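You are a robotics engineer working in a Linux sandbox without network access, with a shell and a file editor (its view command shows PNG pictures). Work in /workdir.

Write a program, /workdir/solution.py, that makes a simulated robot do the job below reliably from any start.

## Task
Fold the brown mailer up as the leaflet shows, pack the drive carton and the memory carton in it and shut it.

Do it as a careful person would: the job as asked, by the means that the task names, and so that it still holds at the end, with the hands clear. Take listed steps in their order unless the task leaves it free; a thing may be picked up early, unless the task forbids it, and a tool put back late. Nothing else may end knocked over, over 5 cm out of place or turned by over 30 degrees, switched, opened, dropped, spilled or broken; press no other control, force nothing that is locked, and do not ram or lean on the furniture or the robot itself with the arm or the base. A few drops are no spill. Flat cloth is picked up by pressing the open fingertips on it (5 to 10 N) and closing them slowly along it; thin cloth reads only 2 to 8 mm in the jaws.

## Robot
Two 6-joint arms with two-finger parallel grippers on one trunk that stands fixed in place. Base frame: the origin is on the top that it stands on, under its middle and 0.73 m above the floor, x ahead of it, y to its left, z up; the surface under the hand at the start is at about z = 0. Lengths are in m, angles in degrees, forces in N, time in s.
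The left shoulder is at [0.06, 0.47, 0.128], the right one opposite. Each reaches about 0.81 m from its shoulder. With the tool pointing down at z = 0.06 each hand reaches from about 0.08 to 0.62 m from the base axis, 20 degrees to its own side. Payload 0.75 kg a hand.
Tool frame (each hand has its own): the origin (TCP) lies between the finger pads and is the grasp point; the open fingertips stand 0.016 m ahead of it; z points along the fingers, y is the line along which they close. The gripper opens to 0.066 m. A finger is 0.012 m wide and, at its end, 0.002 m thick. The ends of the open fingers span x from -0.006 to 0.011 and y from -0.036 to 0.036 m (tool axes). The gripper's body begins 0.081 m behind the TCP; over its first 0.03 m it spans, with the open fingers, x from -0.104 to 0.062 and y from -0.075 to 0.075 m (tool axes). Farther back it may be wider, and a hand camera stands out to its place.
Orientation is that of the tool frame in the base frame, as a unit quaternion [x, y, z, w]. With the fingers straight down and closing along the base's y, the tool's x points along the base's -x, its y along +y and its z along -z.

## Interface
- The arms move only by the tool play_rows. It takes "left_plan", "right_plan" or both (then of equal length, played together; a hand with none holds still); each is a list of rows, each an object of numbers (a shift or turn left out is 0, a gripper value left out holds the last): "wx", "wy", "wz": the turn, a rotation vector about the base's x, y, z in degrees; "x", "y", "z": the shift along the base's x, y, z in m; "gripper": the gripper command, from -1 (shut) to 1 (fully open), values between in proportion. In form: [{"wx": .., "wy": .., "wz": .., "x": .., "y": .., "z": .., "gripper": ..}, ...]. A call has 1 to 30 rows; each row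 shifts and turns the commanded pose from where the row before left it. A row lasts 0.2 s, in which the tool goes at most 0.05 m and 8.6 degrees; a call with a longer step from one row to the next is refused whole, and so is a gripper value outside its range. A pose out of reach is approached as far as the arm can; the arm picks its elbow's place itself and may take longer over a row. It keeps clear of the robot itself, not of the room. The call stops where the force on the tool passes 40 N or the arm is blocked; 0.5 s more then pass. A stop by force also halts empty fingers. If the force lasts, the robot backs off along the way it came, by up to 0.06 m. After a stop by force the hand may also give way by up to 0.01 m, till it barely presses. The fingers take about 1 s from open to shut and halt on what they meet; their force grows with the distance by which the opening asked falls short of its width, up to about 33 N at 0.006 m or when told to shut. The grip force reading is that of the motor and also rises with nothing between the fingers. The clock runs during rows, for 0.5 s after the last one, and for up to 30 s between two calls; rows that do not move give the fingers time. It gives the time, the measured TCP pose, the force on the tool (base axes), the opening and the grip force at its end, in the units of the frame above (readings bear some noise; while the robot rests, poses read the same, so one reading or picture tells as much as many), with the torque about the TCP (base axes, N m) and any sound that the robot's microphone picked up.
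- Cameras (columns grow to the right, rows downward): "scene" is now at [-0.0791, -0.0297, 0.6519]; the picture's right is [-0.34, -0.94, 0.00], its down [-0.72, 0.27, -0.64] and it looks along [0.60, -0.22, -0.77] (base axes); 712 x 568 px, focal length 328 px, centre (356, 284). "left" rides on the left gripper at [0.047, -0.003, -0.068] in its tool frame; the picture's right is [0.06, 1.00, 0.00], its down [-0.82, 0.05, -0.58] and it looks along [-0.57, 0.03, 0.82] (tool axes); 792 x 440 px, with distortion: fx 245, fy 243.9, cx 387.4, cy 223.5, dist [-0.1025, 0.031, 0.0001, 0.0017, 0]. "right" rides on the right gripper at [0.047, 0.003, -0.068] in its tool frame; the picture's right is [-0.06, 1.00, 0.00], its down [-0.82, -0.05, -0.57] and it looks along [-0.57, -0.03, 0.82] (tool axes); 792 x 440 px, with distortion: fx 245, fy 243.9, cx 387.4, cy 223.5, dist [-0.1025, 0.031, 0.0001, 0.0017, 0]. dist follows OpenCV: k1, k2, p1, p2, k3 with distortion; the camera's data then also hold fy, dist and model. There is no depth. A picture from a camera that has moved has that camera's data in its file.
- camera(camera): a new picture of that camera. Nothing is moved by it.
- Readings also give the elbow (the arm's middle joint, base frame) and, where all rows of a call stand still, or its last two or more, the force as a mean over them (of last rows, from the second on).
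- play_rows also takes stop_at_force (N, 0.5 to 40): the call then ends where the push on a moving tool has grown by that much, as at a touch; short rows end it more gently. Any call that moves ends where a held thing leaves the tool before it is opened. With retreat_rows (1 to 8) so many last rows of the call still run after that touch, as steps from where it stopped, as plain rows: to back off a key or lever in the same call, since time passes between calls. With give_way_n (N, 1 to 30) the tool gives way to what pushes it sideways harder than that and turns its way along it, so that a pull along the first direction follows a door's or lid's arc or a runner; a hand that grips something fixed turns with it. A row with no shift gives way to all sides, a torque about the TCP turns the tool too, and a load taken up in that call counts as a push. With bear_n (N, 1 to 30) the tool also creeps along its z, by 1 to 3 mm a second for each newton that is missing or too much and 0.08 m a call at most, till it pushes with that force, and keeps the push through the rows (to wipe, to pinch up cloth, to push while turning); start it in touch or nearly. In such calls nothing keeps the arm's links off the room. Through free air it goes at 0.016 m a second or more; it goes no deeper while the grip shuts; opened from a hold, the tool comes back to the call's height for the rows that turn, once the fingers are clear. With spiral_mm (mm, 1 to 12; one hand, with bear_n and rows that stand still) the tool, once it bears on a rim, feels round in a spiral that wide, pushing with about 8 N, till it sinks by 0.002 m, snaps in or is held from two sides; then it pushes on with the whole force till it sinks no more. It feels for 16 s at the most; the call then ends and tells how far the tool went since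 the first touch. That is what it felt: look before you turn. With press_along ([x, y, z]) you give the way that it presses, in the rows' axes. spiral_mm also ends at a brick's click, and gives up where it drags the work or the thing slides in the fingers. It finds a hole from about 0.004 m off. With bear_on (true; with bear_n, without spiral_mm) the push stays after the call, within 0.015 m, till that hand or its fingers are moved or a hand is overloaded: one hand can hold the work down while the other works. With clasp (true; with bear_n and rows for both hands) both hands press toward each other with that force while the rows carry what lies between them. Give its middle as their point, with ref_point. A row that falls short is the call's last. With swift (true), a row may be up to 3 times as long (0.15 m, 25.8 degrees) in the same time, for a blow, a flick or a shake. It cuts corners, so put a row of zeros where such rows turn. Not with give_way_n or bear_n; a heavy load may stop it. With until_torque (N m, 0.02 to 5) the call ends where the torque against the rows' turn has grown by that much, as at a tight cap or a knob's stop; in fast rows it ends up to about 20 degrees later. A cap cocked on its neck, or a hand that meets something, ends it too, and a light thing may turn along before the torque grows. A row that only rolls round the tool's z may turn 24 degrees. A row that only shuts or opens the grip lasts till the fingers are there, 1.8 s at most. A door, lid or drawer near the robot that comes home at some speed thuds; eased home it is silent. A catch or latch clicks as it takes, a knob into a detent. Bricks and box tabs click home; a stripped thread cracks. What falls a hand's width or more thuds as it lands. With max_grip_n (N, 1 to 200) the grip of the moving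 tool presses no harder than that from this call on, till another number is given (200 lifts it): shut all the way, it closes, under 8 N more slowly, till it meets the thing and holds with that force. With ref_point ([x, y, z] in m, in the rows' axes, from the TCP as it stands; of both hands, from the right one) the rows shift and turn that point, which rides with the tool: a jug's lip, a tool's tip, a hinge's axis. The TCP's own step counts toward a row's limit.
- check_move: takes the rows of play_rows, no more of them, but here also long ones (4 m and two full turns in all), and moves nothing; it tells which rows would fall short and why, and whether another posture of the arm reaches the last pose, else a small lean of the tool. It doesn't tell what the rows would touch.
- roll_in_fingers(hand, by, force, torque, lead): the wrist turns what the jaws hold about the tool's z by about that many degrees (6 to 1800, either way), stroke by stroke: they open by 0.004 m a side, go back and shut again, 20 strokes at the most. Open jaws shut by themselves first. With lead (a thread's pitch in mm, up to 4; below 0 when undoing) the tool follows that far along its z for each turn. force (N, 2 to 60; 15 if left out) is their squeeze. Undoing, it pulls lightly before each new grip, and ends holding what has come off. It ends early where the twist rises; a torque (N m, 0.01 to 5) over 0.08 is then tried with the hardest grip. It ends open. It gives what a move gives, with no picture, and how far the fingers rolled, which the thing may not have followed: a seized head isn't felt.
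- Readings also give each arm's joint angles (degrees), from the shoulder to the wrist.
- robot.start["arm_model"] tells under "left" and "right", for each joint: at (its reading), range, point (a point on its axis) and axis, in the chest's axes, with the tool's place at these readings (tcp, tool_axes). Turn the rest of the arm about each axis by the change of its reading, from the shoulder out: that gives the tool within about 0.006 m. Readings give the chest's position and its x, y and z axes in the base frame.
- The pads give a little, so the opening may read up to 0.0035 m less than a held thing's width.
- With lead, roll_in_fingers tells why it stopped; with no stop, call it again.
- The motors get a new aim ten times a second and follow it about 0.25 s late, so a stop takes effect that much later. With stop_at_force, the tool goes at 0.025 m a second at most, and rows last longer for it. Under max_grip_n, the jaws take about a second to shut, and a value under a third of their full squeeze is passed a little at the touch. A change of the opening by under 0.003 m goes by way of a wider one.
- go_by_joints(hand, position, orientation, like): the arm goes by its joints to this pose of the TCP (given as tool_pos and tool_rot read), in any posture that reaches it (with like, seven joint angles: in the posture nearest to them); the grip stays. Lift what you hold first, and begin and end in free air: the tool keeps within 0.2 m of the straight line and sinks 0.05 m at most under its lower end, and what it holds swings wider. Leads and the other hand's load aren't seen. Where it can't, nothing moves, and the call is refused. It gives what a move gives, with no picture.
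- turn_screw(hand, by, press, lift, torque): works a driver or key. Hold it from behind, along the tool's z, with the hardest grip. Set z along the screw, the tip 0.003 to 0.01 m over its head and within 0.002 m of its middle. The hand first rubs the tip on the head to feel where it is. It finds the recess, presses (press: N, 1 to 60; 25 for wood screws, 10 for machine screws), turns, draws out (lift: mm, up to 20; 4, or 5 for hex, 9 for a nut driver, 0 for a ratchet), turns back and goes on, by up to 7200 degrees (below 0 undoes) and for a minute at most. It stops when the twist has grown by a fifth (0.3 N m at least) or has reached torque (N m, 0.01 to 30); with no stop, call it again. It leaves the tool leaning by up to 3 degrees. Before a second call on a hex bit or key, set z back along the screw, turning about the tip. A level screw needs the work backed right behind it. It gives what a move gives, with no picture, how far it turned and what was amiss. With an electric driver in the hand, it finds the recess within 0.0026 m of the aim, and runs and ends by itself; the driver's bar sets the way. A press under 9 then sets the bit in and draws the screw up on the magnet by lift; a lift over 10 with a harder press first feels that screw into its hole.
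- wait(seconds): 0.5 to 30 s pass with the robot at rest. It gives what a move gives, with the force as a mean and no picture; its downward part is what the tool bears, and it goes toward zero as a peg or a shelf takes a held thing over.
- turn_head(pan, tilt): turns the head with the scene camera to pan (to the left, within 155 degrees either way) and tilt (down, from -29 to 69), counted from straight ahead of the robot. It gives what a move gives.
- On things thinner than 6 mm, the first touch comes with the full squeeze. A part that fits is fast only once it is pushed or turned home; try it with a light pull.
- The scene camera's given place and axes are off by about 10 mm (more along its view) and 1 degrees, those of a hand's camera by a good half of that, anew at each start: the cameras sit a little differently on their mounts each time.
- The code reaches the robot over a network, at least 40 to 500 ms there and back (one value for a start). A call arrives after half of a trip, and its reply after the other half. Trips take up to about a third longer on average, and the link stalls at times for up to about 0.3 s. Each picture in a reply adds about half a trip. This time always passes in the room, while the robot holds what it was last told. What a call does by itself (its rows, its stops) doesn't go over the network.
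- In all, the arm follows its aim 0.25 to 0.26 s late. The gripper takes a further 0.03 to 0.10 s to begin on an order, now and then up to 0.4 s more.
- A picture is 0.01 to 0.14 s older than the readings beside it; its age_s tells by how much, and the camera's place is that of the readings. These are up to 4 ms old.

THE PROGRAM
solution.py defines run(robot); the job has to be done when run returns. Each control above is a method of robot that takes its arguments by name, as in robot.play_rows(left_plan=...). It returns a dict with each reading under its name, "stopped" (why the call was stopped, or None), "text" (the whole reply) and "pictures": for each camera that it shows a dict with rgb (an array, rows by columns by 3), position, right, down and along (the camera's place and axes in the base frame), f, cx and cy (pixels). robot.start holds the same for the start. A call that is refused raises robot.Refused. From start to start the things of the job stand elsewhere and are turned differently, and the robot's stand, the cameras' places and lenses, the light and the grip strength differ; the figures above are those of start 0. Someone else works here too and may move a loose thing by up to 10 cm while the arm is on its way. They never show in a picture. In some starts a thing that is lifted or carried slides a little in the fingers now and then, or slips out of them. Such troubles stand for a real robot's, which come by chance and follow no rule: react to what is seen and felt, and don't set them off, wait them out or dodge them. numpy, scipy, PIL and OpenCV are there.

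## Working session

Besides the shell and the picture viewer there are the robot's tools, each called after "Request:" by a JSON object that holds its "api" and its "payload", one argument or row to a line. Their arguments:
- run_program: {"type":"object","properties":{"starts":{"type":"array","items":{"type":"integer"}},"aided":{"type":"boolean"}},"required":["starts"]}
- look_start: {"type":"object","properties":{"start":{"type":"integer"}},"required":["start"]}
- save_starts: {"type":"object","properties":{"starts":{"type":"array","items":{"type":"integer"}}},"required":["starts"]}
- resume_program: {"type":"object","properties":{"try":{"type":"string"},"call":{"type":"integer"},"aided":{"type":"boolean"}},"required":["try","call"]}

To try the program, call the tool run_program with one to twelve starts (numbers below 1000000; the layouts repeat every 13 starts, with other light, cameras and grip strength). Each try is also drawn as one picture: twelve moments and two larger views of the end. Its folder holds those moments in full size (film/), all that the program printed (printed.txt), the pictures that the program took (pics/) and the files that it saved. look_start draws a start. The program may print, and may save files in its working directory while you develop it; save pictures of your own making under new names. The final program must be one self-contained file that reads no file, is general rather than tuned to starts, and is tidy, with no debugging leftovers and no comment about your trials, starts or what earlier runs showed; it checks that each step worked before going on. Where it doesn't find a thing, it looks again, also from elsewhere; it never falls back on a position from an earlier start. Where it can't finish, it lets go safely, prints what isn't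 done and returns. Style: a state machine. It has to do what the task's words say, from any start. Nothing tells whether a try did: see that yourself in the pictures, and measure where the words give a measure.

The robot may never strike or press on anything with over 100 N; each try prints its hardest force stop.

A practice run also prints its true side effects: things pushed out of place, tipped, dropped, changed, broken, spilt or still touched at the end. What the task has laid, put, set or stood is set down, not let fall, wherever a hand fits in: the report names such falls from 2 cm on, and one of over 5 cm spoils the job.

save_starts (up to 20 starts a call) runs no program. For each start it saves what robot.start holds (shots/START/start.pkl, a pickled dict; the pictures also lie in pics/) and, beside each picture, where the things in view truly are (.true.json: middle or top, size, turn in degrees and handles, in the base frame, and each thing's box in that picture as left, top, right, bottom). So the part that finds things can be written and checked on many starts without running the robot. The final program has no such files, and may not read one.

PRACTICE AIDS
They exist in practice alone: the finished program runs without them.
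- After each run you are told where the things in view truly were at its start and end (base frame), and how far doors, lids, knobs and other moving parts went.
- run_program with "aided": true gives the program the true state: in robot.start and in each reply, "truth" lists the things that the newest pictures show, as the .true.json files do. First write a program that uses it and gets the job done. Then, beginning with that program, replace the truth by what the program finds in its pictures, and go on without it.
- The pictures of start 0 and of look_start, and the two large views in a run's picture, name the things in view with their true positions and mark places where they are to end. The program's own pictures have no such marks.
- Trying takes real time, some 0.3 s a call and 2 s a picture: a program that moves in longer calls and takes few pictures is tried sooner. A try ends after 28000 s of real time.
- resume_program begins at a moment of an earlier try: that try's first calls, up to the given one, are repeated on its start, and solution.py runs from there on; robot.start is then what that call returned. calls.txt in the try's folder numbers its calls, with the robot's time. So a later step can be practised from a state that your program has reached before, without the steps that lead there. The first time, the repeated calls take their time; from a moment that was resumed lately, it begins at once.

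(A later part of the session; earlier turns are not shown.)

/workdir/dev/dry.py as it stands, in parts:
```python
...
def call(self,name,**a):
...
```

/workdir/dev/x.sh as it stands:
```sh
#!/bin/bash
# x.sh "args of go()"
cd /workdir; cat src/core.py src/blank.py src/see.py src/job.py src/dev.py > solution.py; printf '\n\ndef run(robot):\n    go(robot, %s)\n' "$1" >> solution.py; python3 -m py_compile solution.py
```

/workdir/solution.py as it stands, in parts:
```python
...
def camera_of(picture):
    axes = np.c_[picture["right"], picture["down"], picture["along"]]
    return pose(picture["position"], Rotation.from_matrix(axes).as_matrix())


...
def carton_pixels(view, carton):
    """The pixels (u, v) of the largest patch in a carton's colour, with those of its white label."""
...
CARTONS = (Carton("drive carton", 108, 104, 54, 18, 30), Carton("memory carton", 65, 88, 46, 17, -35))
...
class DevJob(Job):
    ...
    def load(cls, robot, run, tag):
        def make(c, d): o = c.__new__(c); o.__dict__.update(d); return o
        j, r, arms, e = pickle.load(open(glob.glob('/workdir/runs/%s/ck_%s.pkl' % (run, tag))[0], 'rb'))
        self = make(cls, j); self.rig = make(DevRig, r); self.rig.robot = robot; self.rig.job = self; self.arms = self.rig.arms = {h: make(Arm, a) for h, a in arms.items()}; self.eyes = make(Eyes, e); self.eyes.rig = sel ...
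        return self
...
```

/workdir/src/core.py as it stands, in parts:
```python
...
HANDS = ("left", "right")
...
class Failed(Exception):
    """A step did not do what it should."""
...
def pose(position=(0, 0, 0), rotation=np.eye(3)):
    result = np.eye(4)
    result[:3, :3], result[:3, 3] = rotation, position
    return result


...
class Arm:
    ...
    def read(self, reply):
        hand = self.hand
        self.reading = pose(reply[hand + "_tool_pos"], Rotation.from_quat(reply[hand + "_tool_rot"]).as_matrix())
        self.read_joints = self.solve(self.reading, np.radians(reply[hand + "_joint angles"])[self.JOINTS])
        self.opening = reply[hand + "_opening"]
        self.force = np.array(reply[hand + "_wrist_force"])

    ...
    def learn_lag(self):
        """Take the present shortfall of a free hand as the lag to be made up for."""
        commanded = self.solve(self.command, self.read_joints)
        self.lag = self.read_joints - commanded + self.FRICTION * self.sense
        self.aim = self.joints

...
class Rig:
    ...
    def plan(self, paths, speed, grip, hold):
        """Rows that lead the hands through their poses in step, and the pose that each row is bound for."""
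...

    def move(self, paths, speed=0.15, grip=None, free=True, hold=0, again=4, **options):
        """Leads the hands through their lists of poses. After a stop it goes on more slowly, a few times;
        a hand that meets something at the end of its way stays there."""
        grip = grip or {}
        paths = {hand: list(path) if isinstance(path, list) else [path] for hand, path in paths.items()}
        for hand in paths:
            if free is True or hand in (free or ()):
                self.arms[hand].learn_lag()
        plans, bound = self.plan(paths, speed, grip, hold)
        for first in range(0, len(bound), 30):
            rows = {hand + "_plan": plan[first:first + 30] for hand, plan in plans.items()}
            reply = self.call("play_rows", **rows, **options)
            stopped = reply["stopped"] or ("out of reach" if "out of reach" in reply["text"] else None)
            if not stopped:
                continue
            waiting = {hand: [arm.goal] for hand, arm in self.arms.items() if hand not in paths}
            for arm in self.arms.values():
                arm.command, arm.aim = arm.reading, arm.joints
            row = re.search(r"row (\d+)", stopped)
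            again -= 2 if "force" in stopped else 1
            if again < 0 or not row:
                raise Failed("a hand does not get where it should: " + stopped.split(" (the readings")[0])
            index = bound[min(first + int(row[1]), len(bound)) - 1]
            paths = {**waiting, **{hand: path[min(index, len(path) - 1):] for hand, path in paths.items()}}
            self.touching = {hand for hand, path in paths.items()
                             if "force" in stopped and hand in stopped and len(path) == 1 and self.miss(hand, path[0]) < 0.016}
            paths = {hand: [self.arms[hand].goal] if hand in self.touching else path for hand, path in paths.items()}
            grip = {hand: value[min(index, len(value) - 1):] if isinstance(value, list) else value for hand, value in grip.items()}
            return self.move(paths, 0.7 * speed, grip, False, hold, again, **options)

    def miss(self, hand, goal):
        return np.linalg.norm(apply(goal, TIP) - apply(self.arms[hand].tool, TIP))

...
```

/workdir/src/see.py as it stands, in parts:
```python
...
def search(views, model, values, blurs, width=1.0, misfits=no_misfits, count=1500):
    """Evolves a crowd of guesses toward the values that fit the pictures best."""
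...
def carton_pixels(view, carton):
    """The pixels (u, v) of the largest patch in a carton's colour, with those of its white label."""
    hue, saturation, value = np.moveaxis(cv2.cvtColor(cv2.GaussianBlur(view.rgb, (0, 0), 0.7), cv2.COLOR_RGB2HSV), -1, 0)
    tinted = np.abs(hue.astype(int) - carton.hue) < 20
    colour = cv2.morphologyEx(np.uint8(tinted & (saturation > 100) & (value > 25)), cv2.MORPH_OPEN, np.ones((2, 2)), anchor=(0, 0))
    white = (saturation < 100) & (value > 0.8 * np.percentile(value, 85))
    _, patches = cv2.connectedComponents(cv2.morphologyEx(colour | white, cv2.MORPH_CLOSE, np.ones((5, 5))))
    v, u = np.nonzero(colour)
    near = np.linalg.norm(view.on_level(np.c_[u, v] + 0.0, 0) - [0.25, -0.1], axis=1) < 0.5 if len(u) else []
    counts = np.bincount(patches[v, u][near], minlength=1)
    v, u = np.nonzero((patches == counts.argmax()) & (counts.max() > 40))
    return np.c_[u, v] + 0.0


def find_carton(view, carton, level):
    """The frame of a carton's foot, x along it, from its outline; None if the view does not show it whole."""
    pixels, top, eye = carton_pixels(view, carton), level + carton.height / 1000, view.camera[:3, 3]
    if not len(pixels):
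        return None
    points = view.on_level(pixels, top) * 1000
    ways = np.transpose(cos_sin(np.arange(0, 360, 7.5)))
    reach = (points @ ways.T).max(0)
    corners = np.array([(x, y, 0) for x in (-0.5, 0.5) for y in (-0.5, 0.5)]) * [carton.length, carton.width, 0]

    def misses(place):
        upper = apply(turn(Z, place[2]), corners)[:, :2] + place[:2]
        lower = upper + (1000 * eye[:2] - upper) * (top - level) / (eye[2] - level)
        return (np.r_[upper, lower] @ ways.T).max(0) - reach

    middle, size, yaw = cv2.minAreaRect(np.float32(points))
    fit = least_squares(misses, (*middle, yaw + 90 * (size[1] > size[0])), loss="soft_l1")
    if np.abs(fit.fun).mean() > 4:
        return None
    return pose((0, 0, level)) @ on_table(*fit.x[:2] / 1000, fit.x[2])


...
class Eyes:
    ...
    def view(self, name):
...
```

```bash
cd /workdir; cat > dev/fm.py <<'E'
import sys, glob, json, os; sys.path.insert(0,'/workdir'); os.chdir('/tmp')
import solution as S, numpy as np, cv2
class V(S.View):
    def __init__(s,f):
        j=json.load(open(f[:-4]+'.json')); j['rgb']=cv2.imread(f)[...,::-1].copy(); s.picture=j; s.rgb=j['rgb']; s.camera=S.camera_of(j)
T=[]
for f,ci,z in [('shots/11/pics/000_scene.png',1,6),('shots/4/pics/000_scene.png',1,6),('shots/5/pics/000_scene.png',1,6),('shots/4/pics/000_scene.png',0,6),('runs/085_start10/pics/139_scene.png',1,6),('runs/087_start6/pics/211_right.png',0,1.6),('runs/085_start12/pics/233_right.png',0,1.6),('runs/085_start12/pics/233_right.png',1,1.6)]:
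    v=V('/workdir/'+f); p=S.carton_pixels(v,S.CARTONS[ci]).astype(int); c=p.mean(0); M=np.array([[z,0,200-z*c[0]],[0,z,200-z*c[1]]],float)
    im=cv2.warpAffine(v.rgb[...,::-1],M,(400,400),flags=cv2.INTER_NEAREST).copy(); h=cv2.convexHull(p)[:,0]*z+M[:,2]; cv2.polylines(im,[np.int32(h)],True,(0,0,255),1); T.append(im)
cv2.imwrite('/workdir/pics/a.png',np.vstack([np.hstack(T[:4]),np.hstack(T[4:])]))
E
python3 dev/fm.py
```

```text
(no output)
```

View /workdir/pics/a.png

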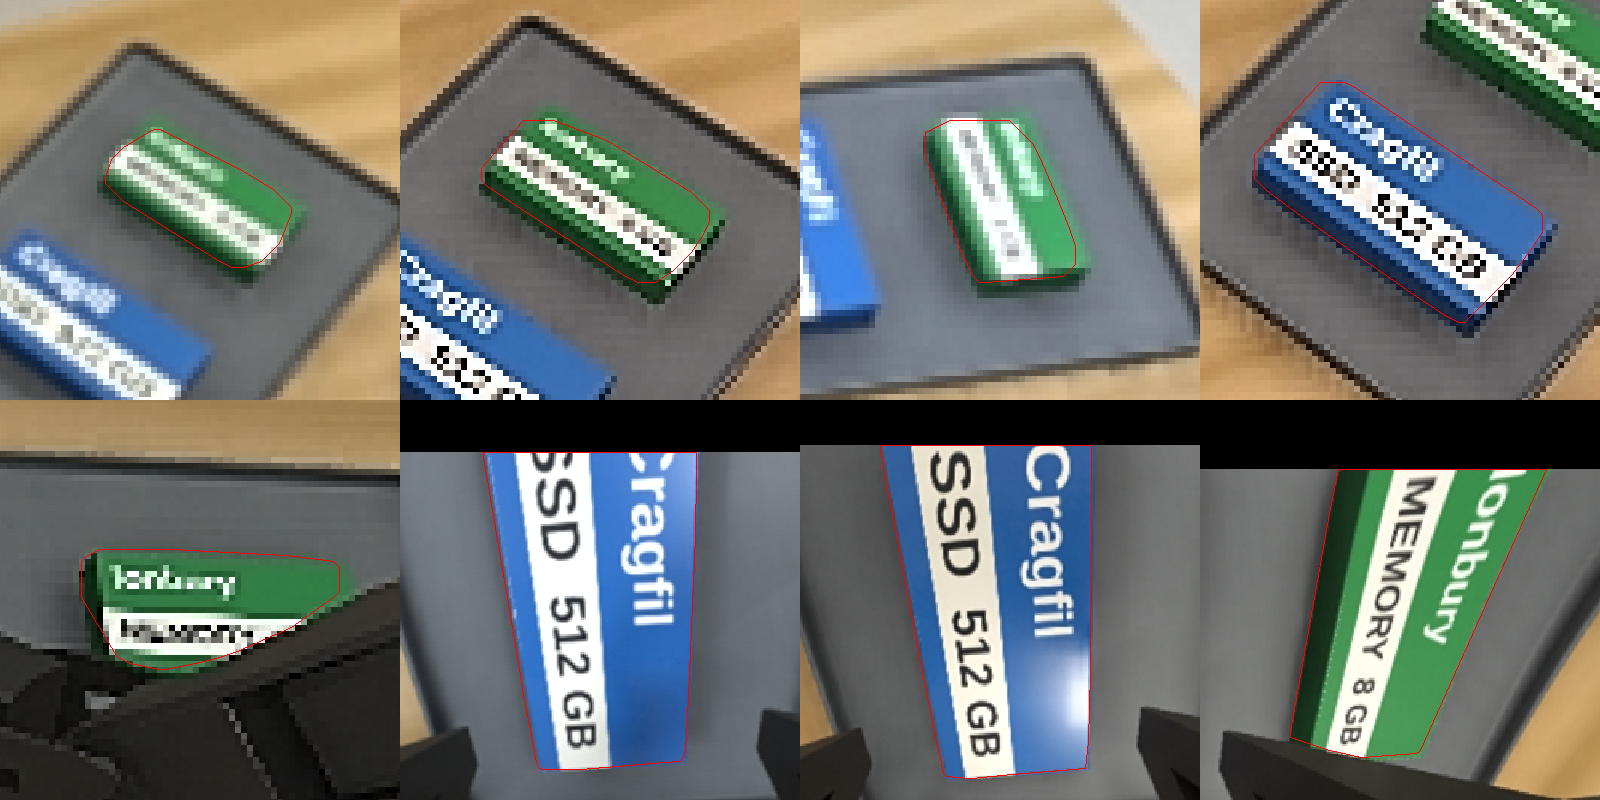

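```bash
cd /workdir; python3 - <<'E'
s=open('src/see.py').read()
s=s.replace('''    colour = cv2.morphologyEx(np.uint8(tinted & (saturation > 100) & (value > 25)), cv2.MORPH_OPEN, np.ones((2, 2)), anchor=(0, 0))
''','''    colour = cv2.medianBlur(np.uint8(tinted & (saturation > 95) & (value > 25)), 3)
''')
s=s.replace('''    reach = (points @ ways.T).max(0)
''','''    inner = (np.abs(pixels - np.divide(view.rgb.shape[1::-1], 2)) < np.divide(view.rgb.shape[1::-1], 2) - 3).all(1)
    ways = ways[inner[(points @ ways.T).argmax(0)]]         # where the picture's border does not cut the outline
    reach = (points @ ways.T).max(0)
''')
s=s.replace('''    middle, size, yaw = cv2.minAreaRect(np.float32(points))
    fit = least_squares(misses, (*middle, yaw + 90 * (size[1] > size[0])), loss="soft_l1")
    if np.abs(fit.fun).mean() > 4:
        return None
''','''    if len(ways) < 24:
        return None
    middle, size, yaw = cv2.minAreaRect(np.float32(points))
    fit = least_squares(misses, (*middle, yaw + 90 * (size[1] > size[0])), loss="soft_l1")
    if np.abs(fit.fun).mean() > 2 + 2500 * eye[2] / view.picture["f"]:
        return None
''')
open('src/see.py','w').write(s)
E
dev/x.sh ""; python3 dev/fc.py 2>&1 | cut -c1-170 | grep -v "none.*none"
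```

```text
shots/0/000_scene.png | 240 -300 53           m3.1 a3.1 | 317 -359 52           m5.6 a5.6 | [([239, -296], 52), ([318, -357], 52)]
shots/1/000_scene.png | 222 -310 45           m-0.0 a0.7 | 294 -382 45           m1.7 a1.9 | [([230, -295], 46), ([302, -365], 46)]
shots/10/000_scene.png | 132 -307 86           m0.3 a0.6 | 233 -313 88           m2.2 a2.2 | [([140, -302], 86), ([240, -309], 86)]
shots/11/000_scene.png | 239 -284 30           m3.1 a3.1 | 286 -369 30           m5.9 a5.9 | [([230, -284], 30), ([280, -371], 30)]
shots/12/000_scene.png | 257 -306 90           m3.1 a3.1 | 157 -310 90           m4.5 a4.5 | [([262, -320], 93), ([162, -324], 93)]
shots/2/000_scene.png | 325 -415 103          m1.5 a1.5 | 225 -438 105          m3.0 a3.0 | [([316, -419], 103), ([218, -441], 103)]
shots/3/000_scene.png | 272 -446 28           m2.9 a2.9 | 228 -354 23           m3.6 a3.6 | [([272, -437], 27), ([228, -347], 27)]
shots/4/000_scene.png | 229 -296 24           m3.5 a3.5 | 270 -383 22           m5.8 a5.8 | [([236, -300], 26), ([280, -390], 26)]
shots/5/000_scene.png | 307 -379 165          m2.8 a2.8 | 281 -472 165          m6.1 a6.1 | [([312, -380], 166), ([288, -477], 166)]
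shots/6/000_scene.png | 234 -413 179          m1.4 a1.5 | 236 -309 0            m4.1 a4.1 | [([238, -410], 0), ([238, -310], 0)]
shots/7/000_scene.png | 245 -383 37           m3.1 a3.2 | 311 -460 45           m4.6 a4.7 | [([237, -361], 42), ([305, -435], 42)]
shots/8/000_scene.png | 314 -395 82           m3.0 a3.0 | 211 -380 82           m4.3 a4.3 | [([315, -391], 81), ([216, -375], 81)]
shots/9/000_scene.png | 288 -298 155          m0.7 a0.9 | 245 -391 155          m2.3 a2.3 | [([278, -294], 156), ([237, -386], 156)]
runs/085_start10/139_scene.png | 128 -318 88           m3.1 a3.4 | none                  m7.7 a7.7 | 
runs/085_start11/057_scene.png | 232 -278 30           m3.6 a3.6 | 278 -361 30           m6.4 a6.4 | 
runs/085_start12/230_right.png | 269 -309 95           m0.9 a0.9 | 173 -319 97           m2.7 a2.7 | 
runs/085_start12/233_right.png | 267 -315 94           m0.2 a0.6 | 169 -329 91           m0.8 a1.4 | 
runs/085_start12/261_right.png | 271 95 12             m1.3 a3.1 | 165 -311 95           m1.3 a1.3 | 
runs/085_start12/264_right.png | none                  - | 164 -317 95           m1.5 a1.5 | 
runs/085_start2/093_scene.png | none                  m17.5 a17.5 | 225 -438 104          m3.9 a3.9 | 
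runs/085_start3/204_scene.png | 279 -451 26           m2.5 a2.6 | 233 -359 25           m3.5 a3.5 | 
runs/086_start5/268_scene.png | 304 -375 165          m3.2 a3.2 | 277 -468 165          m5.0 a5.0 | 
runs/086_start9/036_scene.png | 282 -294 156          m1.4 a1.5 | 238 -386 156          m2.1 a2.1 | 
runs/087_start10/237_right.png | 149 -291 81           m1.5 a1.5 | 250 -306 81           m1.0 a1.1 | 
runs/087_start10/242_right.png | 144 -291 82           m1.9 a1.9 | 245 -305 81           m0.6 a0.7 | 
runs/087_start10/272_right.png | none                  m12.1 a12.1 | 247 -302 82           m2.0 a2.0 | 
runs/087_start10/277_right.png | none                  - | 243 -300 82           m2.1 a2.1 | 
runs/087_start11/127_scene.png | 233 -278 30           m3.7 a3.7 | 279 -362 30           m6.0 a6.0 | 
runs/087_start2/069_scene.png | none                  m13.4 a13.5 | 225 -438 104          m3.8 a3.8 | 
runs/087_start3/259_scene.png | none                  - | 234 -360 27           m3.2 a3.3 | 
runs/087_start3/231_right.png | 278 -432 23           m0.5 a0.5 | 238 -339 24           m1.1 a1.1 | 
runs/087_start3/236_right.png | 276 -434 22           m-0.0 a0.2 | 237 -340 24           m0.0 a0.2 | 
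runs/087_start4/034_scene.png | 226 -295 24           m3.9 a3.9 | 267 -381 23           m5.2 a5.2 | 
runs/087_start6/236_scene.png | none                  - | 235 -312 0            m3.6 a3.6 | 
runs/087_start6/206_right.png | 229 -397 178          m-0.1 a0.3 | 233 -292 178          m-0.3 a0.4 | 
runs/087_start6/211_right.png | 231 -400 177          m-0.0 a0.3 | 237 -291 171          m-0.1 a0.5 | 
runs/087_start7/134_scene.png | 244 -380 39           m3.0 a3.0 | 310 -458 44           m4.8 a4.9 | 
runs/087_start9/036_scene.png | 282 -294 155          m1.1 a1.3 | 238 -386 156          m2.1 a2.1 | 
```

```bash
cd /workdir; python3 - <<'E'
s=open('src/core.py').read()
old=s[s.index('    def move(self, paths'):s.index('    def miss(self')]
new='''    def move(self, paths, speed=0.15, grip=None, free=True, hold=0, again=4, **options):
        """Leads the hands through their lists of poses. After a stop it goes on more slowly, a few times, and
        a hand that pressed too hard goes on a little higher; one that met something at its goal stays there."""
        grip = grip or {}
        paths = {hand: list(path) if isinstance(path, list) else [path] for hand, path in paths.items()}
        for hand in paths:
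            if free is True or hand in (free or ()):
                self.arms[hand].learn_lag()
        plans, bound = self.plan(paths, speed, grip, hold)
        for first in range(0, len(bound), 30):
            rows = {hand + "_plan": plan[first:first + 30] for hand, plan in plans.items()}
            stopped = self.call("play_rows", **rows, **options)["stopped"]
            if not stopped:
                continue
            waiting = {hand: [arm.goal] for hand, arm in self.arms.items() if hand not in paths}
            for arm in self.arms.values():
                arm.command, arm.aim = arm.reading, arm.joints
            row = re.search(r"row (\\d+)", stopped)
            pressed = {hand for hand in HANDS if "force" in stopped and f"({hand} hand)" in stopped}
            again -= 2 if pressed else 1
            if again < 0 or not row:
                raise Failed("a hand does not get where it should: " + stopped.split(" (the readings")[0])
            index = bound[min(first + int(row[1]), len(bound)) - 1]
            paths = {**waiting, **{hand: path[min(index, len(path) - 1):] for hand, path in paths.items()}}
            self.touching = {hand for hand in pressed if len(paths[hand]) == 1 and self.miss(hand, paths[hand][0]) < 0.016}
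            for hand in pressed:
                paths[hand] = [self.arms[hand].goal] if hand in self.touching else [pose(0.003 * Z) @ goal for goal in paths[hand]]
            grip = {hand: value[min(index, len(value) - 1):] if isinstance(value, list) else value for hand, value in grip.items()}
            return self.move(paths, 0.7 * speed, grip, False, hold, again, **options)

'''
s=s.replace(old,new)
open('src/core.py','w').write(s)
E
grep -h '!!' runs/08[4-7]*/log.txt | grep -v "heard" | sed -E 's/^[0-9]+ !! [a-z_+0-9?]* //; s/[0-9.-]+/N/g; s/\[[N ]*\]//g' | cut -c1-200 | sort | uniq -c | sort -rn | head; cat dev/dry.py | head -70
```

```text
     28 stopped in row N (right hand): the held thing left the tool   
     26 stopped in row N (left hand): the force on the tool passed its limit at N N    
      9 stopped in row N (left hand): the held thing left the tool   
      8 stopped in row N (right hand): the force on the tool passed its limit at N N  
      4 stopped in row N (right hand): the force on the tool passed its limit at N N    
      4 stopped in row N (left hand): the force on the tool passed its limit at N N  
      4 stopped in row N (left hand): the arm was blocked (upper arm on something outside) 
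      3 stopped in row N (left hand): the held thing left the tool 
      2 stopped in row N (right hand): the held thing left the tool 
      1  ['right hand out of reach, approached as far as the arm can: row N (row']
#!/usr/bin/env python3
"""dry run of solution.py on a perfect robot: reach, wrist singularity, hand clearance"""
import sys,os,pickle,glob,numpy as np
from scipy.spatial.transform import Rotation as Rot
os.makedirs('/tmp/dry',exist_ok=True); os.chdir('/tmp/dry'); sys.path.insert(0,'/workdir')
import solution as S
def hull(op):
    h=op/2
    parts=[]
    for s in (-1,1):
        parts.append(np.array([(x,s*y,z) for z,xs,ys in ((.016,(-.003,.009),(h,h+.002)),(-.06,(-.028,.028),(h,h+.034))) for x in xs for y in ys]))
    box=lambda xs,ys,zs: np.array([(x,y,z) for x in xs for y in ys for z in zs])
    parts+=[box((-.02,.02),(-.075,.075),(-.072,-.108)),box((-.125,-.07),(-.023,.023),(-.08,-.135)),box((.03,.062),(-.012,.012),(-.06,-.09)),box((-.035,.035),(-.035,.035),(-.108,-.26))]
    return parts
def cloud(op):
    u=np.linspace(0,1,5); W=np.array([[a*b*c for a in (1-i,i) for b in (1-j,j) for c in (1-k,k)] for i in u for j in u for k in u])
    return np.concatenate([W@p for p in hull(op)])
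from scipy.spatial import cKDTree
PN=['f-','f+','rail','d405','cam','wrist']
import cv2
G=[(i,(x/1e3,y/1e3,.0015)) for i,p in enumerate(S.PANELS.values()) for x in range(-294,123,5) for y in range(-230,231,5) if cv2.pointPolygonTest(np.float32(p[3]),(x,y),False)>=0]
GP=np.array([g[0] for g in G]); GX=np.array([g[1] for g in G])
class Dry:
    Refused=RuntimeError
    def __init__(s): s.start=pickle.load(open('/workdir/shots/8/start.pkl','rb')); s.rig=None
    def __getattr__(s,n): return lambda **a: dict(text='',stopped=None,pictures={a.get('camera'):None})
def call(self,name,**a):
    self.n+=1
    if name=='play_rows':
        rows={h:a.get(h+'_plan') for h in S.HANDS}; n=max(len(r or []) for r in rows.values()); pitch={}; extra=set(); Fr=S.frames_of(self.job.shape); tree=cKDTree(np.einsum('nij,nj->ni',Fr[GP,:3,:3],GX)+Fr[GP,:3,3]); gap=1; low={}; elb={}
        for h in S.HANDS:
            arm=self.arms[h]
            if not hasattr(arm,'sim'): arm.sim=arm.reading.copy()
        for i in range(n):
            C={}
            for h in S.HANDS:
                arm=self.arms[h]
                if rows[h]:
                    r=rows[h][i]; g=lambda *k: np.array([r.get(x,0.) for x in k])
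                    arm.sim=S.pose(arm.sim[:3,3]+g('x','y','z'),S.spin(np.radians(g('wx','wy','wz')))@arm.sim[:3,:3])
                    if 'gripper' in r: arm.opening=(r['gripper']+1)/2*.066
                    arm.read_joints=arm.solve(arm.sim,arm.read_joints); arm.reading=arm.chain(arm.read_joints)[0]
                    pitch[h]=min(pitch.get(h,999),abs(np.degrees(arm.read_joints[4])))
                q=arm.read_joints; ey=abs(S.apply(S.turn(arm.axes[0],np.degrees(q[0]-arm.zero[0]),arm.points[0])@S.turn(arm.axes[1],np.degrees(q[1]-arm.zero[1]),arm.points[1]),arm.points[2])[1])*1e3
                if rows[h]: elb[h]=max(elb.get(h,0),ey)
                C[h]=S.apply(arm.tool,cloud(arm.opening)); low[h]=min(low.get(h,1),C[h][250:,2].min())
            if self.job.holder: self.arms[self.job.holder].force=np.array([0,0,1.2*self.job.sink])
            for h in S.HANDS:
                if rows[h]:
                    dp=(np.hypot(C[h][:,0],C[h][:,1])-.03).min()
                    if dp<.025: extra.add('%s post'%h)
                    if self.job.state in ('fold_ears','raise_side','roll_inner','press_tabs','pack','fold_wings','fold_flap','shut_lid','grip_front') and h!=self.job.holder or S.where().startswith('park'):
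                        d,j=tree.query(C[h][250:]); k=d.argmin()
                        if d[k]<.007: extra.add('%s.%s/%s'%(h[0],PN[2+k//125],S.short(list(S.PANELS)[GP[j[k]]])))
            d,j=cKDTree(C['left']).query(C['right']); k=d.argmin()
            if d[k]<gap: gap=d[k]; who='L.%s/R.%s row %d/%d'%(PN[j[k]//125],PN[k//125],i,n)
        w=sorted(extra)
        for h in pitch:
            arm=self.arms[h]; q=np.degrees(arm.read_joints); m=np.minimum(q-np.degrees(arm.range[:,0]),np.degrees(arm.range[:,1])-q)
            if elb[h]>497: w.append('%s elbow %.0f'%(h,elb[h]))
            if pitch[h]<14: w.append('%s pitch %.0f'%(h,pitch[h]))
            if m.min()<5 or q[2]>165: w.append('%s limit %s'%(h,q.round()))
            if low[h]<.012: w.append('%s body low %.0f'%(h,low[h]*1e3))
        if gap<float(os.environ.get('GAP',.02)): w.append('gap %.0f %s'%(gap*1e3,who))
        if w: S.log(self.n,'WARN',S.where(),*w)
    return dict(text='',stopped=None,pictures={a.get('camera'):None})
S.DevRig.call=call; S.Arm.FRICTION=S.Arm.FRICTION*0; S.require=lambda c,p:None
LAY=dict(x=331,y=2,yaw=-7.7) if len(sys.argv)<3 else dict(zip(('x','y','yaw'),map(float,sys.argv[2:5])))
S.Eyes.view=lambda s,n: type('V',(),{})(); S.Eyes.register=lambda *a:0; S.Eyes.calibrate=lambda s,v,b:dict(LAY); S.hunt_shape=lambda *a:[dict(LAY)]; S.agreement=lambda *a:1
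S.find_carton=lambda v,c,*a: S.on_table(*{'d':(.315,-.391),'m':(.216,-.375)}[c.name[0]],81)
```

```bash
cd /workdir; grep -H '!!.*held thing' runs/08[4-7]*/log.txt | sed -E 's/runs\/([0-9]+)_start[0-9]+\/log.txt:[0-9]+ !! ([a-z_+0-9?]*) stopped in row [0-9]+ \(([a-z]+).*/\1 \2 \3/' | sort | uniq -c; sed -n 70,100p dev/dry.py; awk '/== hand_over/{p=1} p' runs/087_start10/log.txt | grep -v push_ear | cut -c1-190 | awk '/== fold_ears/{p=1} /== set_down/{p=0} !p' | head -120
```

```text
      1 084 roll_inner+13 left
      1 084 roll_inner+13 right
      2 084 roll_inner+15 left
      1 084 seat_tabs+8 right
      8 085 roll_inner+14 right
      2 085 roll_inner+16 left
      2 085 roll_inner+16 right
      1 085 roll_inner+17 left
      3 085 roll_inner+17 right
      2 085 seat_tabs+8 right
      5 086 roll_inner+14 right
      2 086 roll_inner+16 left
      3 086 roll_inner+16 right
      1 086 roll_inner+17 right
      2 086 seat_tabs+8 right
      2 087 roll_inner+17 left
      1 087 roll_inner+17 right
      2 087 roll_inner+18 left
      1 087 roll_inner+18 right
S.find_carton=lambda v,c,*a: S.on_table(*{'d':(.315,-.391),'m':(.216,-.375)}[c.name[0]],81)
S.brown_cover=lambda v,s,e:-abs(s[e]-80); S.DevJob.save=lambda s:None; S.Job.flap_in_hand=lambda s:100
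_l=S.DevJob.load.__func__
def load(cls,*a):
    g=_l(cls,*a)
    for arm in g.arms.values(): arm.command=arm.reading; arm.lag=arm.lag*0; arm.aim=arm.joints
    return g
S.DevJob.load=classmethod(load)
S.run(Dry()); print(open('log.txt').read() if sys.argv[1:2]==['v'] else ''.join(l for l in open('log.txt') if 'WARN' in l or 'PRINT' in l) or 'ok')
139 == hand_over clock 299
143 mv hand_over+2 R[ -6 -93  13] e[ 4  1 -1] F[-5 -7 -1] o23.8
144 mv hand_over+3 R[ -6 -94  13] e[ 4  0 -1] F[ 0 -9  0] o8.5/26
145 mv hand_over+5 L[43 49 28] e[-6 -5 13] r[-4  3 -2] F[ 4 -2  1] o49.7
146 mv hand_over+6 L[57 91 93] e[ 2  1 -2] r[0 0 0] F[ -8 -11  -1] o49.7
147 mv hand_over+7 L[128 236  30] e[-4  0  5] r[ 2  4 -2] F[-7  5  9] o49.7
148 look hand_over+9 fit 1.22 (378 55 y2.9 t90 l0 r1) err [-3  0 -2] [ 0  1 -1] F=87/82 l.S=-1/0 r.top=82/80 r.in=99/100
149 mv hand_over+11 R[ -39 -145   26] e[ 8  3 -3] r[-1 -1 -1] F[  0 -13  15] o8.4/26
150 look hand_over+12 fit 1.26 (312 1 y0.1 t2 l2 r1) err [ 2  1 -5] [0 0 0]
190 == set_down clock 408
191 mv set_down+2 L[-18  98   9] e[-5  2 -5] F[ -7 -10  -1] o55.2
192 look set_down+3 fit 1.16 (406 0 y-0.1 t89 l-1 r-0) err [0 0 0] [0 1 0] F=84/74 l.top=77/80 l.in=102/100
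193 mv set_down+4 L[17 95 88] e[ 2  0 -2] F[-9 -1 -2] o55.2
194 mv set_down+5 L[ 66 223  61] e[ 6 -7  1] F[-5  6  7] o55.2
195 look set_down+6 fit 1.21 (407 2 y-0.0 t90 l-1 r-0) err [0 1 0] [1 0 0] F=84/74
196 mv set_down+7 R[-37 -95 100] e[ 9  7 -5] r[-1  0 -1] F[ -1 -14  13] o8.4/26
197 mv set_down+8 R[ -6 -92  25] e[ 5  8 10] r[ 1  0 -1] F[-2 -3  2] o54.5
198 mv set_down+9 R[ 33 -93  92] e[ 1  0 -2] r[0 0 0] F[-14 -14  -2] o54.5
199 mv set_down+10 R[  58 -199  150] e[-2  1  0] r[0 1 0] F[10 12  2] o54.5
200 look set_down+12 fit 1.30 (258 0 y-0.5 t0 l0 r0) err [0 0 0] [0 0 0]
200 == press_tabs clock 431
204 mv press_tabs+7 L[31 92 78] e[ 1 -1  2] F[ 2  0 -8] o0.0
205 look press_tabs+7 fit 1.29 (258 -0 y-0.4 t0 l0 r0) err [0 0 0] [0 0 0]
206 !! press_tabs+9  ['heard: click, click']
206 mv press_tabs+9 L[29 92 68] e[-1 -1 18] F[ 2 -1 30] o0.0
207 mv press_tabs+10 L[ 56 200 149] e[-4  0 -1] F[ 10 -10   0] o0.0
207 == pack clock 444
208 mv pack+3 L[ 27 285 192] e[1 0 2] F[ 8 -8  2] o0.0 R[  31 -285  192] e[2 0 2] F[7 8 3] o54.5
209 look pack+4 fit 1.29 (258 -2 y-0.5 t0 l0 r0) err [1 0 0] [0 0 0] l.top=80/80 l.in=99/100
212 mv pack+7 R[-113 -290  133] e[ 0  0 -1] F[2 0 8] o65.7
217 mv pack+7 R[-115 -285   64] e[ 0 -1  0] F[ 0 -2  3] o65.7
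222 mv pack+11 R[-116 -283   36] e[-1  1  2] F[-5 -9 -4] o65.7
223 mv pack+12 R[-117 -288    8] e[-1 -4 -2] F[0 2 8] o65.7
224 mv pack+13 R[-116 -288    7] e[-1 -4 -3] F[-2 -1 11] o52.5
225 mv pack+17 R[  41 -144  119] e[ 1  6 -6] F[-10 -12  -6] o52.5
229 mv pack+18 R[17 29 82] e[ 2 -1  0] F[ 7 18  3] o52.5
230 look pack+18 fit 1.28 (258 -2 y-0.6 t0 l0 r0) err [1 0 0] [0 0 0]
231 mv pack+20 R[15 30 47] e[0 0 7] F[2 4 6] o52.5
235 mv pack+21 R[13 30 12] e[0 0 0] F[-1  0 -5] o52.5
236 mv pack+22 R[14 30 14] e[1 0 2] F[-1 -2 -7] o60.2
237 mv pack+23 R[ 32  31 113] e[2 1 3] F[-12 -27  -8] o60.2
238 look pack+24 fit 1.30 (257 -2 y-0.4 t0 l0 r0) err [0 0 0] [0 0 1]
239 mv pack+25 R[  38 -172  149] e[-2 -2 -1] F[ 8 13  3] o60.2
239 == pack clock 487
240 mv pack+3 L[ 27 283 191] e[ 2 -4  1] F[-8  6 -5] o0.0 R[  27 -282  192] e[-2  1  2] F[8 9 4] o60.2
241 look pack+4 fit 1.30 (259 -2 y-0.6 t0 l0 r0) err [2 0 0] [0 0 0]
246 mv pack+7 R[ -16 -297  132] e[-2 -1 -2] F[1 2 6] o66.0
251 mv pack+7 R[ -13 -288   65] e[2 2 1] F[-8 -8 -3] o66.0
256 mv pack+11 R[ -17 -289   33] e[-1  1 -1] F[-3  0 -7] o66.0
257 mv pack+12 R[ -15 -290   12] e[ 1 -1  2] F[0 3 7] o66.0
258 mv pack+13 R[ -15 -291   12] e[ 1 -1  2] F[ 1  4 12] o43.9
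259 mv pack+17 R[  43 -145  120] e[ 3  5 -5] F[ -8 -12  -4] o43.9
260 mv pack+18 R[ 15 -36  81] e[ 0 -1 -1] F[ 7 14  2] o43.9
261 look pack+18 fit 1.29 (259 -2 y-0.5 t0 l0 r0) err [2 0 0] [0 0 1]
262 mv pack+20 R[ 14 -37  39] e[-1 -2 -1] F[1 3 6] o43.9
263 mv pack+21 R[ 13 -36  11] e[ 0 -1 -1] F[1 4 6] o43.9
264 mv pack+22 R[ 13 -36  10] e[ 0 -1 -2] F[1 3 6] o52.2
265 mv pack+23 R[ 32 -33 106] e[ 2  2 -4] F[ 0 -1 -8] o52.2
266 look pack+24 fit 1.30 (259 -2 y-0.5 t0 l0 r0) err [ 2 -1  0] [0 0 1]
267 mv pack+25 R[  39 -170  154] e[-1  0  4] F[ 7 14  3] o52.2
267 == fold_wings clock 522
268 mv fold_wings+2 L[ 21 290 188] e[-2  3 -2] F[ 9 -6  2] o0.0 R[  25 -281  192] e[-3  2  2] F[8 8 4] o52.2
269 look fold_wings+3 fit 1.31 (259 -2 y-0.6 t0 l0 r0) err [2 0 0] [0 0 0]
271 mv fold_wings+5 L[-61 124 182] e[ 0 -1 -2] F[  5 -12   4] o39.9 R[ -62 -124  182] e[-1  2 -2] F[ 6 12  2] o40.2
272 look fold_wings+5 fit 1.30 (259 -2 y-0.6 t0 l0 r0) err [ 2 -1  0] [0 0 1]
274 mv fold_wings+7 L[-62 119 140] e[-1  1  1] F[ 2 -1  7] o39.9 R[ -61 -118  138] e[ 0  0 -1] F[-2 -7  1] o40.2
275 mv fold_wings+8 L[-62 119 140] e[-1  1  1] F[1 2 7] o1.9/26 R[ -61 -117  139] e[ 0  1 -1] F[-2 -6  1] o1.6/26
276 mv fold_wings+13 L[-42  84 145] e[0 0 3] F[-4 15 -6] o2.2/26 R[-41 -85 142] e[1 0 0] F[ -5 -18  -6] o1.9/26
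277 mv fold_wings+13 L[17 86 86] e[-1  0  1] F[-16  20   2] o2.3/26 R[ 17 -87  82] e[ 0 -1 -3] F[-16 -21   2] o1.9/26
278 look fold_wings+14 fit 1.28 (230 -2 y0.4 t0 l0 r0) err [ 2 -1  0] [0 0 0] Lid=52/56 l.w=91/88 r.w=90/88
278 == fold_flap clock 543
279 mv leave_wing+2 L[19 86 87] e[-1 -2  2] F[-12  14   1] o36.4
280 mv leave_wing+4 L[ 50  83 103] e[-3 -5  1] F[-19  16  -1] o36.4
281 mv leave_wing+5 L[ 49 162  97] e[-5  4 -5] F[ 16 -13  -4] o36.4
282 mv fold_flap+4 R[-12 -78  81] e[-3  0 -4] r[-2  1  0] F[12 11 -2] o2.0/26
283 mv fold_flap+6 L[ 44 190 172] e[4 0 2] F[ 0  0 -5] o50.2
284 look fold_flap+7 fit 1.28 (229 8 y-19.5 t0 l0 r0) err [0 1 0] [0 0 0] l.w=88/88
286 mv fold_flap+9 L[ 63 101 151] e[ 0 -1  0] F[-8  1  7] o50.2
290 mv fold_flap+10 L[ 66  72 152] e[2 0 0] F[-5  0 -6] o50.2
291 mv fold_flap+11 L[ 66  71 153] e[ 3 -1  2] F[-3  1  0] o1.7/26
292 mv leave_wing+2 R[ 19 -88  81] e[-2 -2 -4] F[ 6 10 -2] o35.9
293 mv leave_wing+4 R[ 52 -88  98] e[-3  0 -4] F[-10 -15   1] o35.9
294 mv leave_wing+5 R[  54 -159  100] e[-2 -2 -2] F[ 8 13 -4] o35.9
298 mv fold_flap+14 R[-41   2  97] e[-2  2  1] F[ 0 -3 -8] o0.0
299 mv fold_flap+15 R[-33   1  88] e[-2  1  4] F[-3  3  9] o0.0
300 mv fold_flap+16 L[ 60  76 105] e[ 2  4 -3] F[-11   3   0] o2.6/26
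301 mv fold_flap+18 L[50 80 93] e[ 4  8 -7] F[-12   5  -4] o5.4/26 R[-32   0  86] e[-1  0  3] F[-3 -1  8] o0.0
302 look fold_flap+19 fit 1.15 (228 12 y-18.0 t0 l0 r0) err [-2  0 -2] [-2  2 -4] Lid=60/55 Flap=93/100
303 mv fold_flap+18 L[50 81 94] e[ 5  9 -6] F[-9  6 -4] o5.5/26 R[-33   3  92] e[-2  3  8] F[ -1 -16   5] o0.0
304 look fold_flap+19 fit 1.18 (229 13 y-14.9 t0 l0 r0) err [ 6 -5 -8] [-3  4 -1] Lid=62/53
304 == shut_lid clock 591
305 mv shut_lid+3 L[57 77 83] e[ 6  5 12] F[-14   9  12] o10.0/26 R[-29   4  86] e[-2  4 11] F[-4  8 15] o0.0
306 mv shut_lid+5 L[62 79 72] e[ 5  7 -1] F[15 -3  0] o10.0/0 R[-32   2  82] e[-6  2  9] F[-4 -1 12] o0.0
307 mv shut_lid+6 L[ 47 112  93] e[-2  4 -4] F[ 7 -6 -7] o10.1/0
308 mv shut_lid+7 R[-27   2  75] e[-2  2 10] F[-3  3 12] o0.0
309 look shut_lid+8 fit 1.25 (232 13 y-11.5 t0 l0 r0) err [0 1 0] [0 0 1] Lid=78/77 Flap=56/55
313 mv shut_lid+9 L[ 37  61 115] e[-3  1  0] F[ 4 -4  2] o0.2
314 mv shut_lid+10 L[46 57 73] e[ 4 -3 17] F[ 3 -2 19] o0.2
315 mv shut_lid+11 L[44 60 98] e[ 2  0 -2] F[-1 -1 -9] o0.2 R[-24   1 108] e[ 1  1 -2] F[ 0 -1 -9] o0.0
316 mv shut_lid+12 L[ -4 275 195] e[-3 -3  5] F[ 2 -3 -6] o0.2 R[ 113 -282  195] e[ 2 -1  5] F[ 1  1 -9] o0.0
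317 look shut_lid+13 fit 0.98 (232 12 y-11.5 t0 l0 r0) err [0 0 0] [0 0 0]
317 == end clock 620
```

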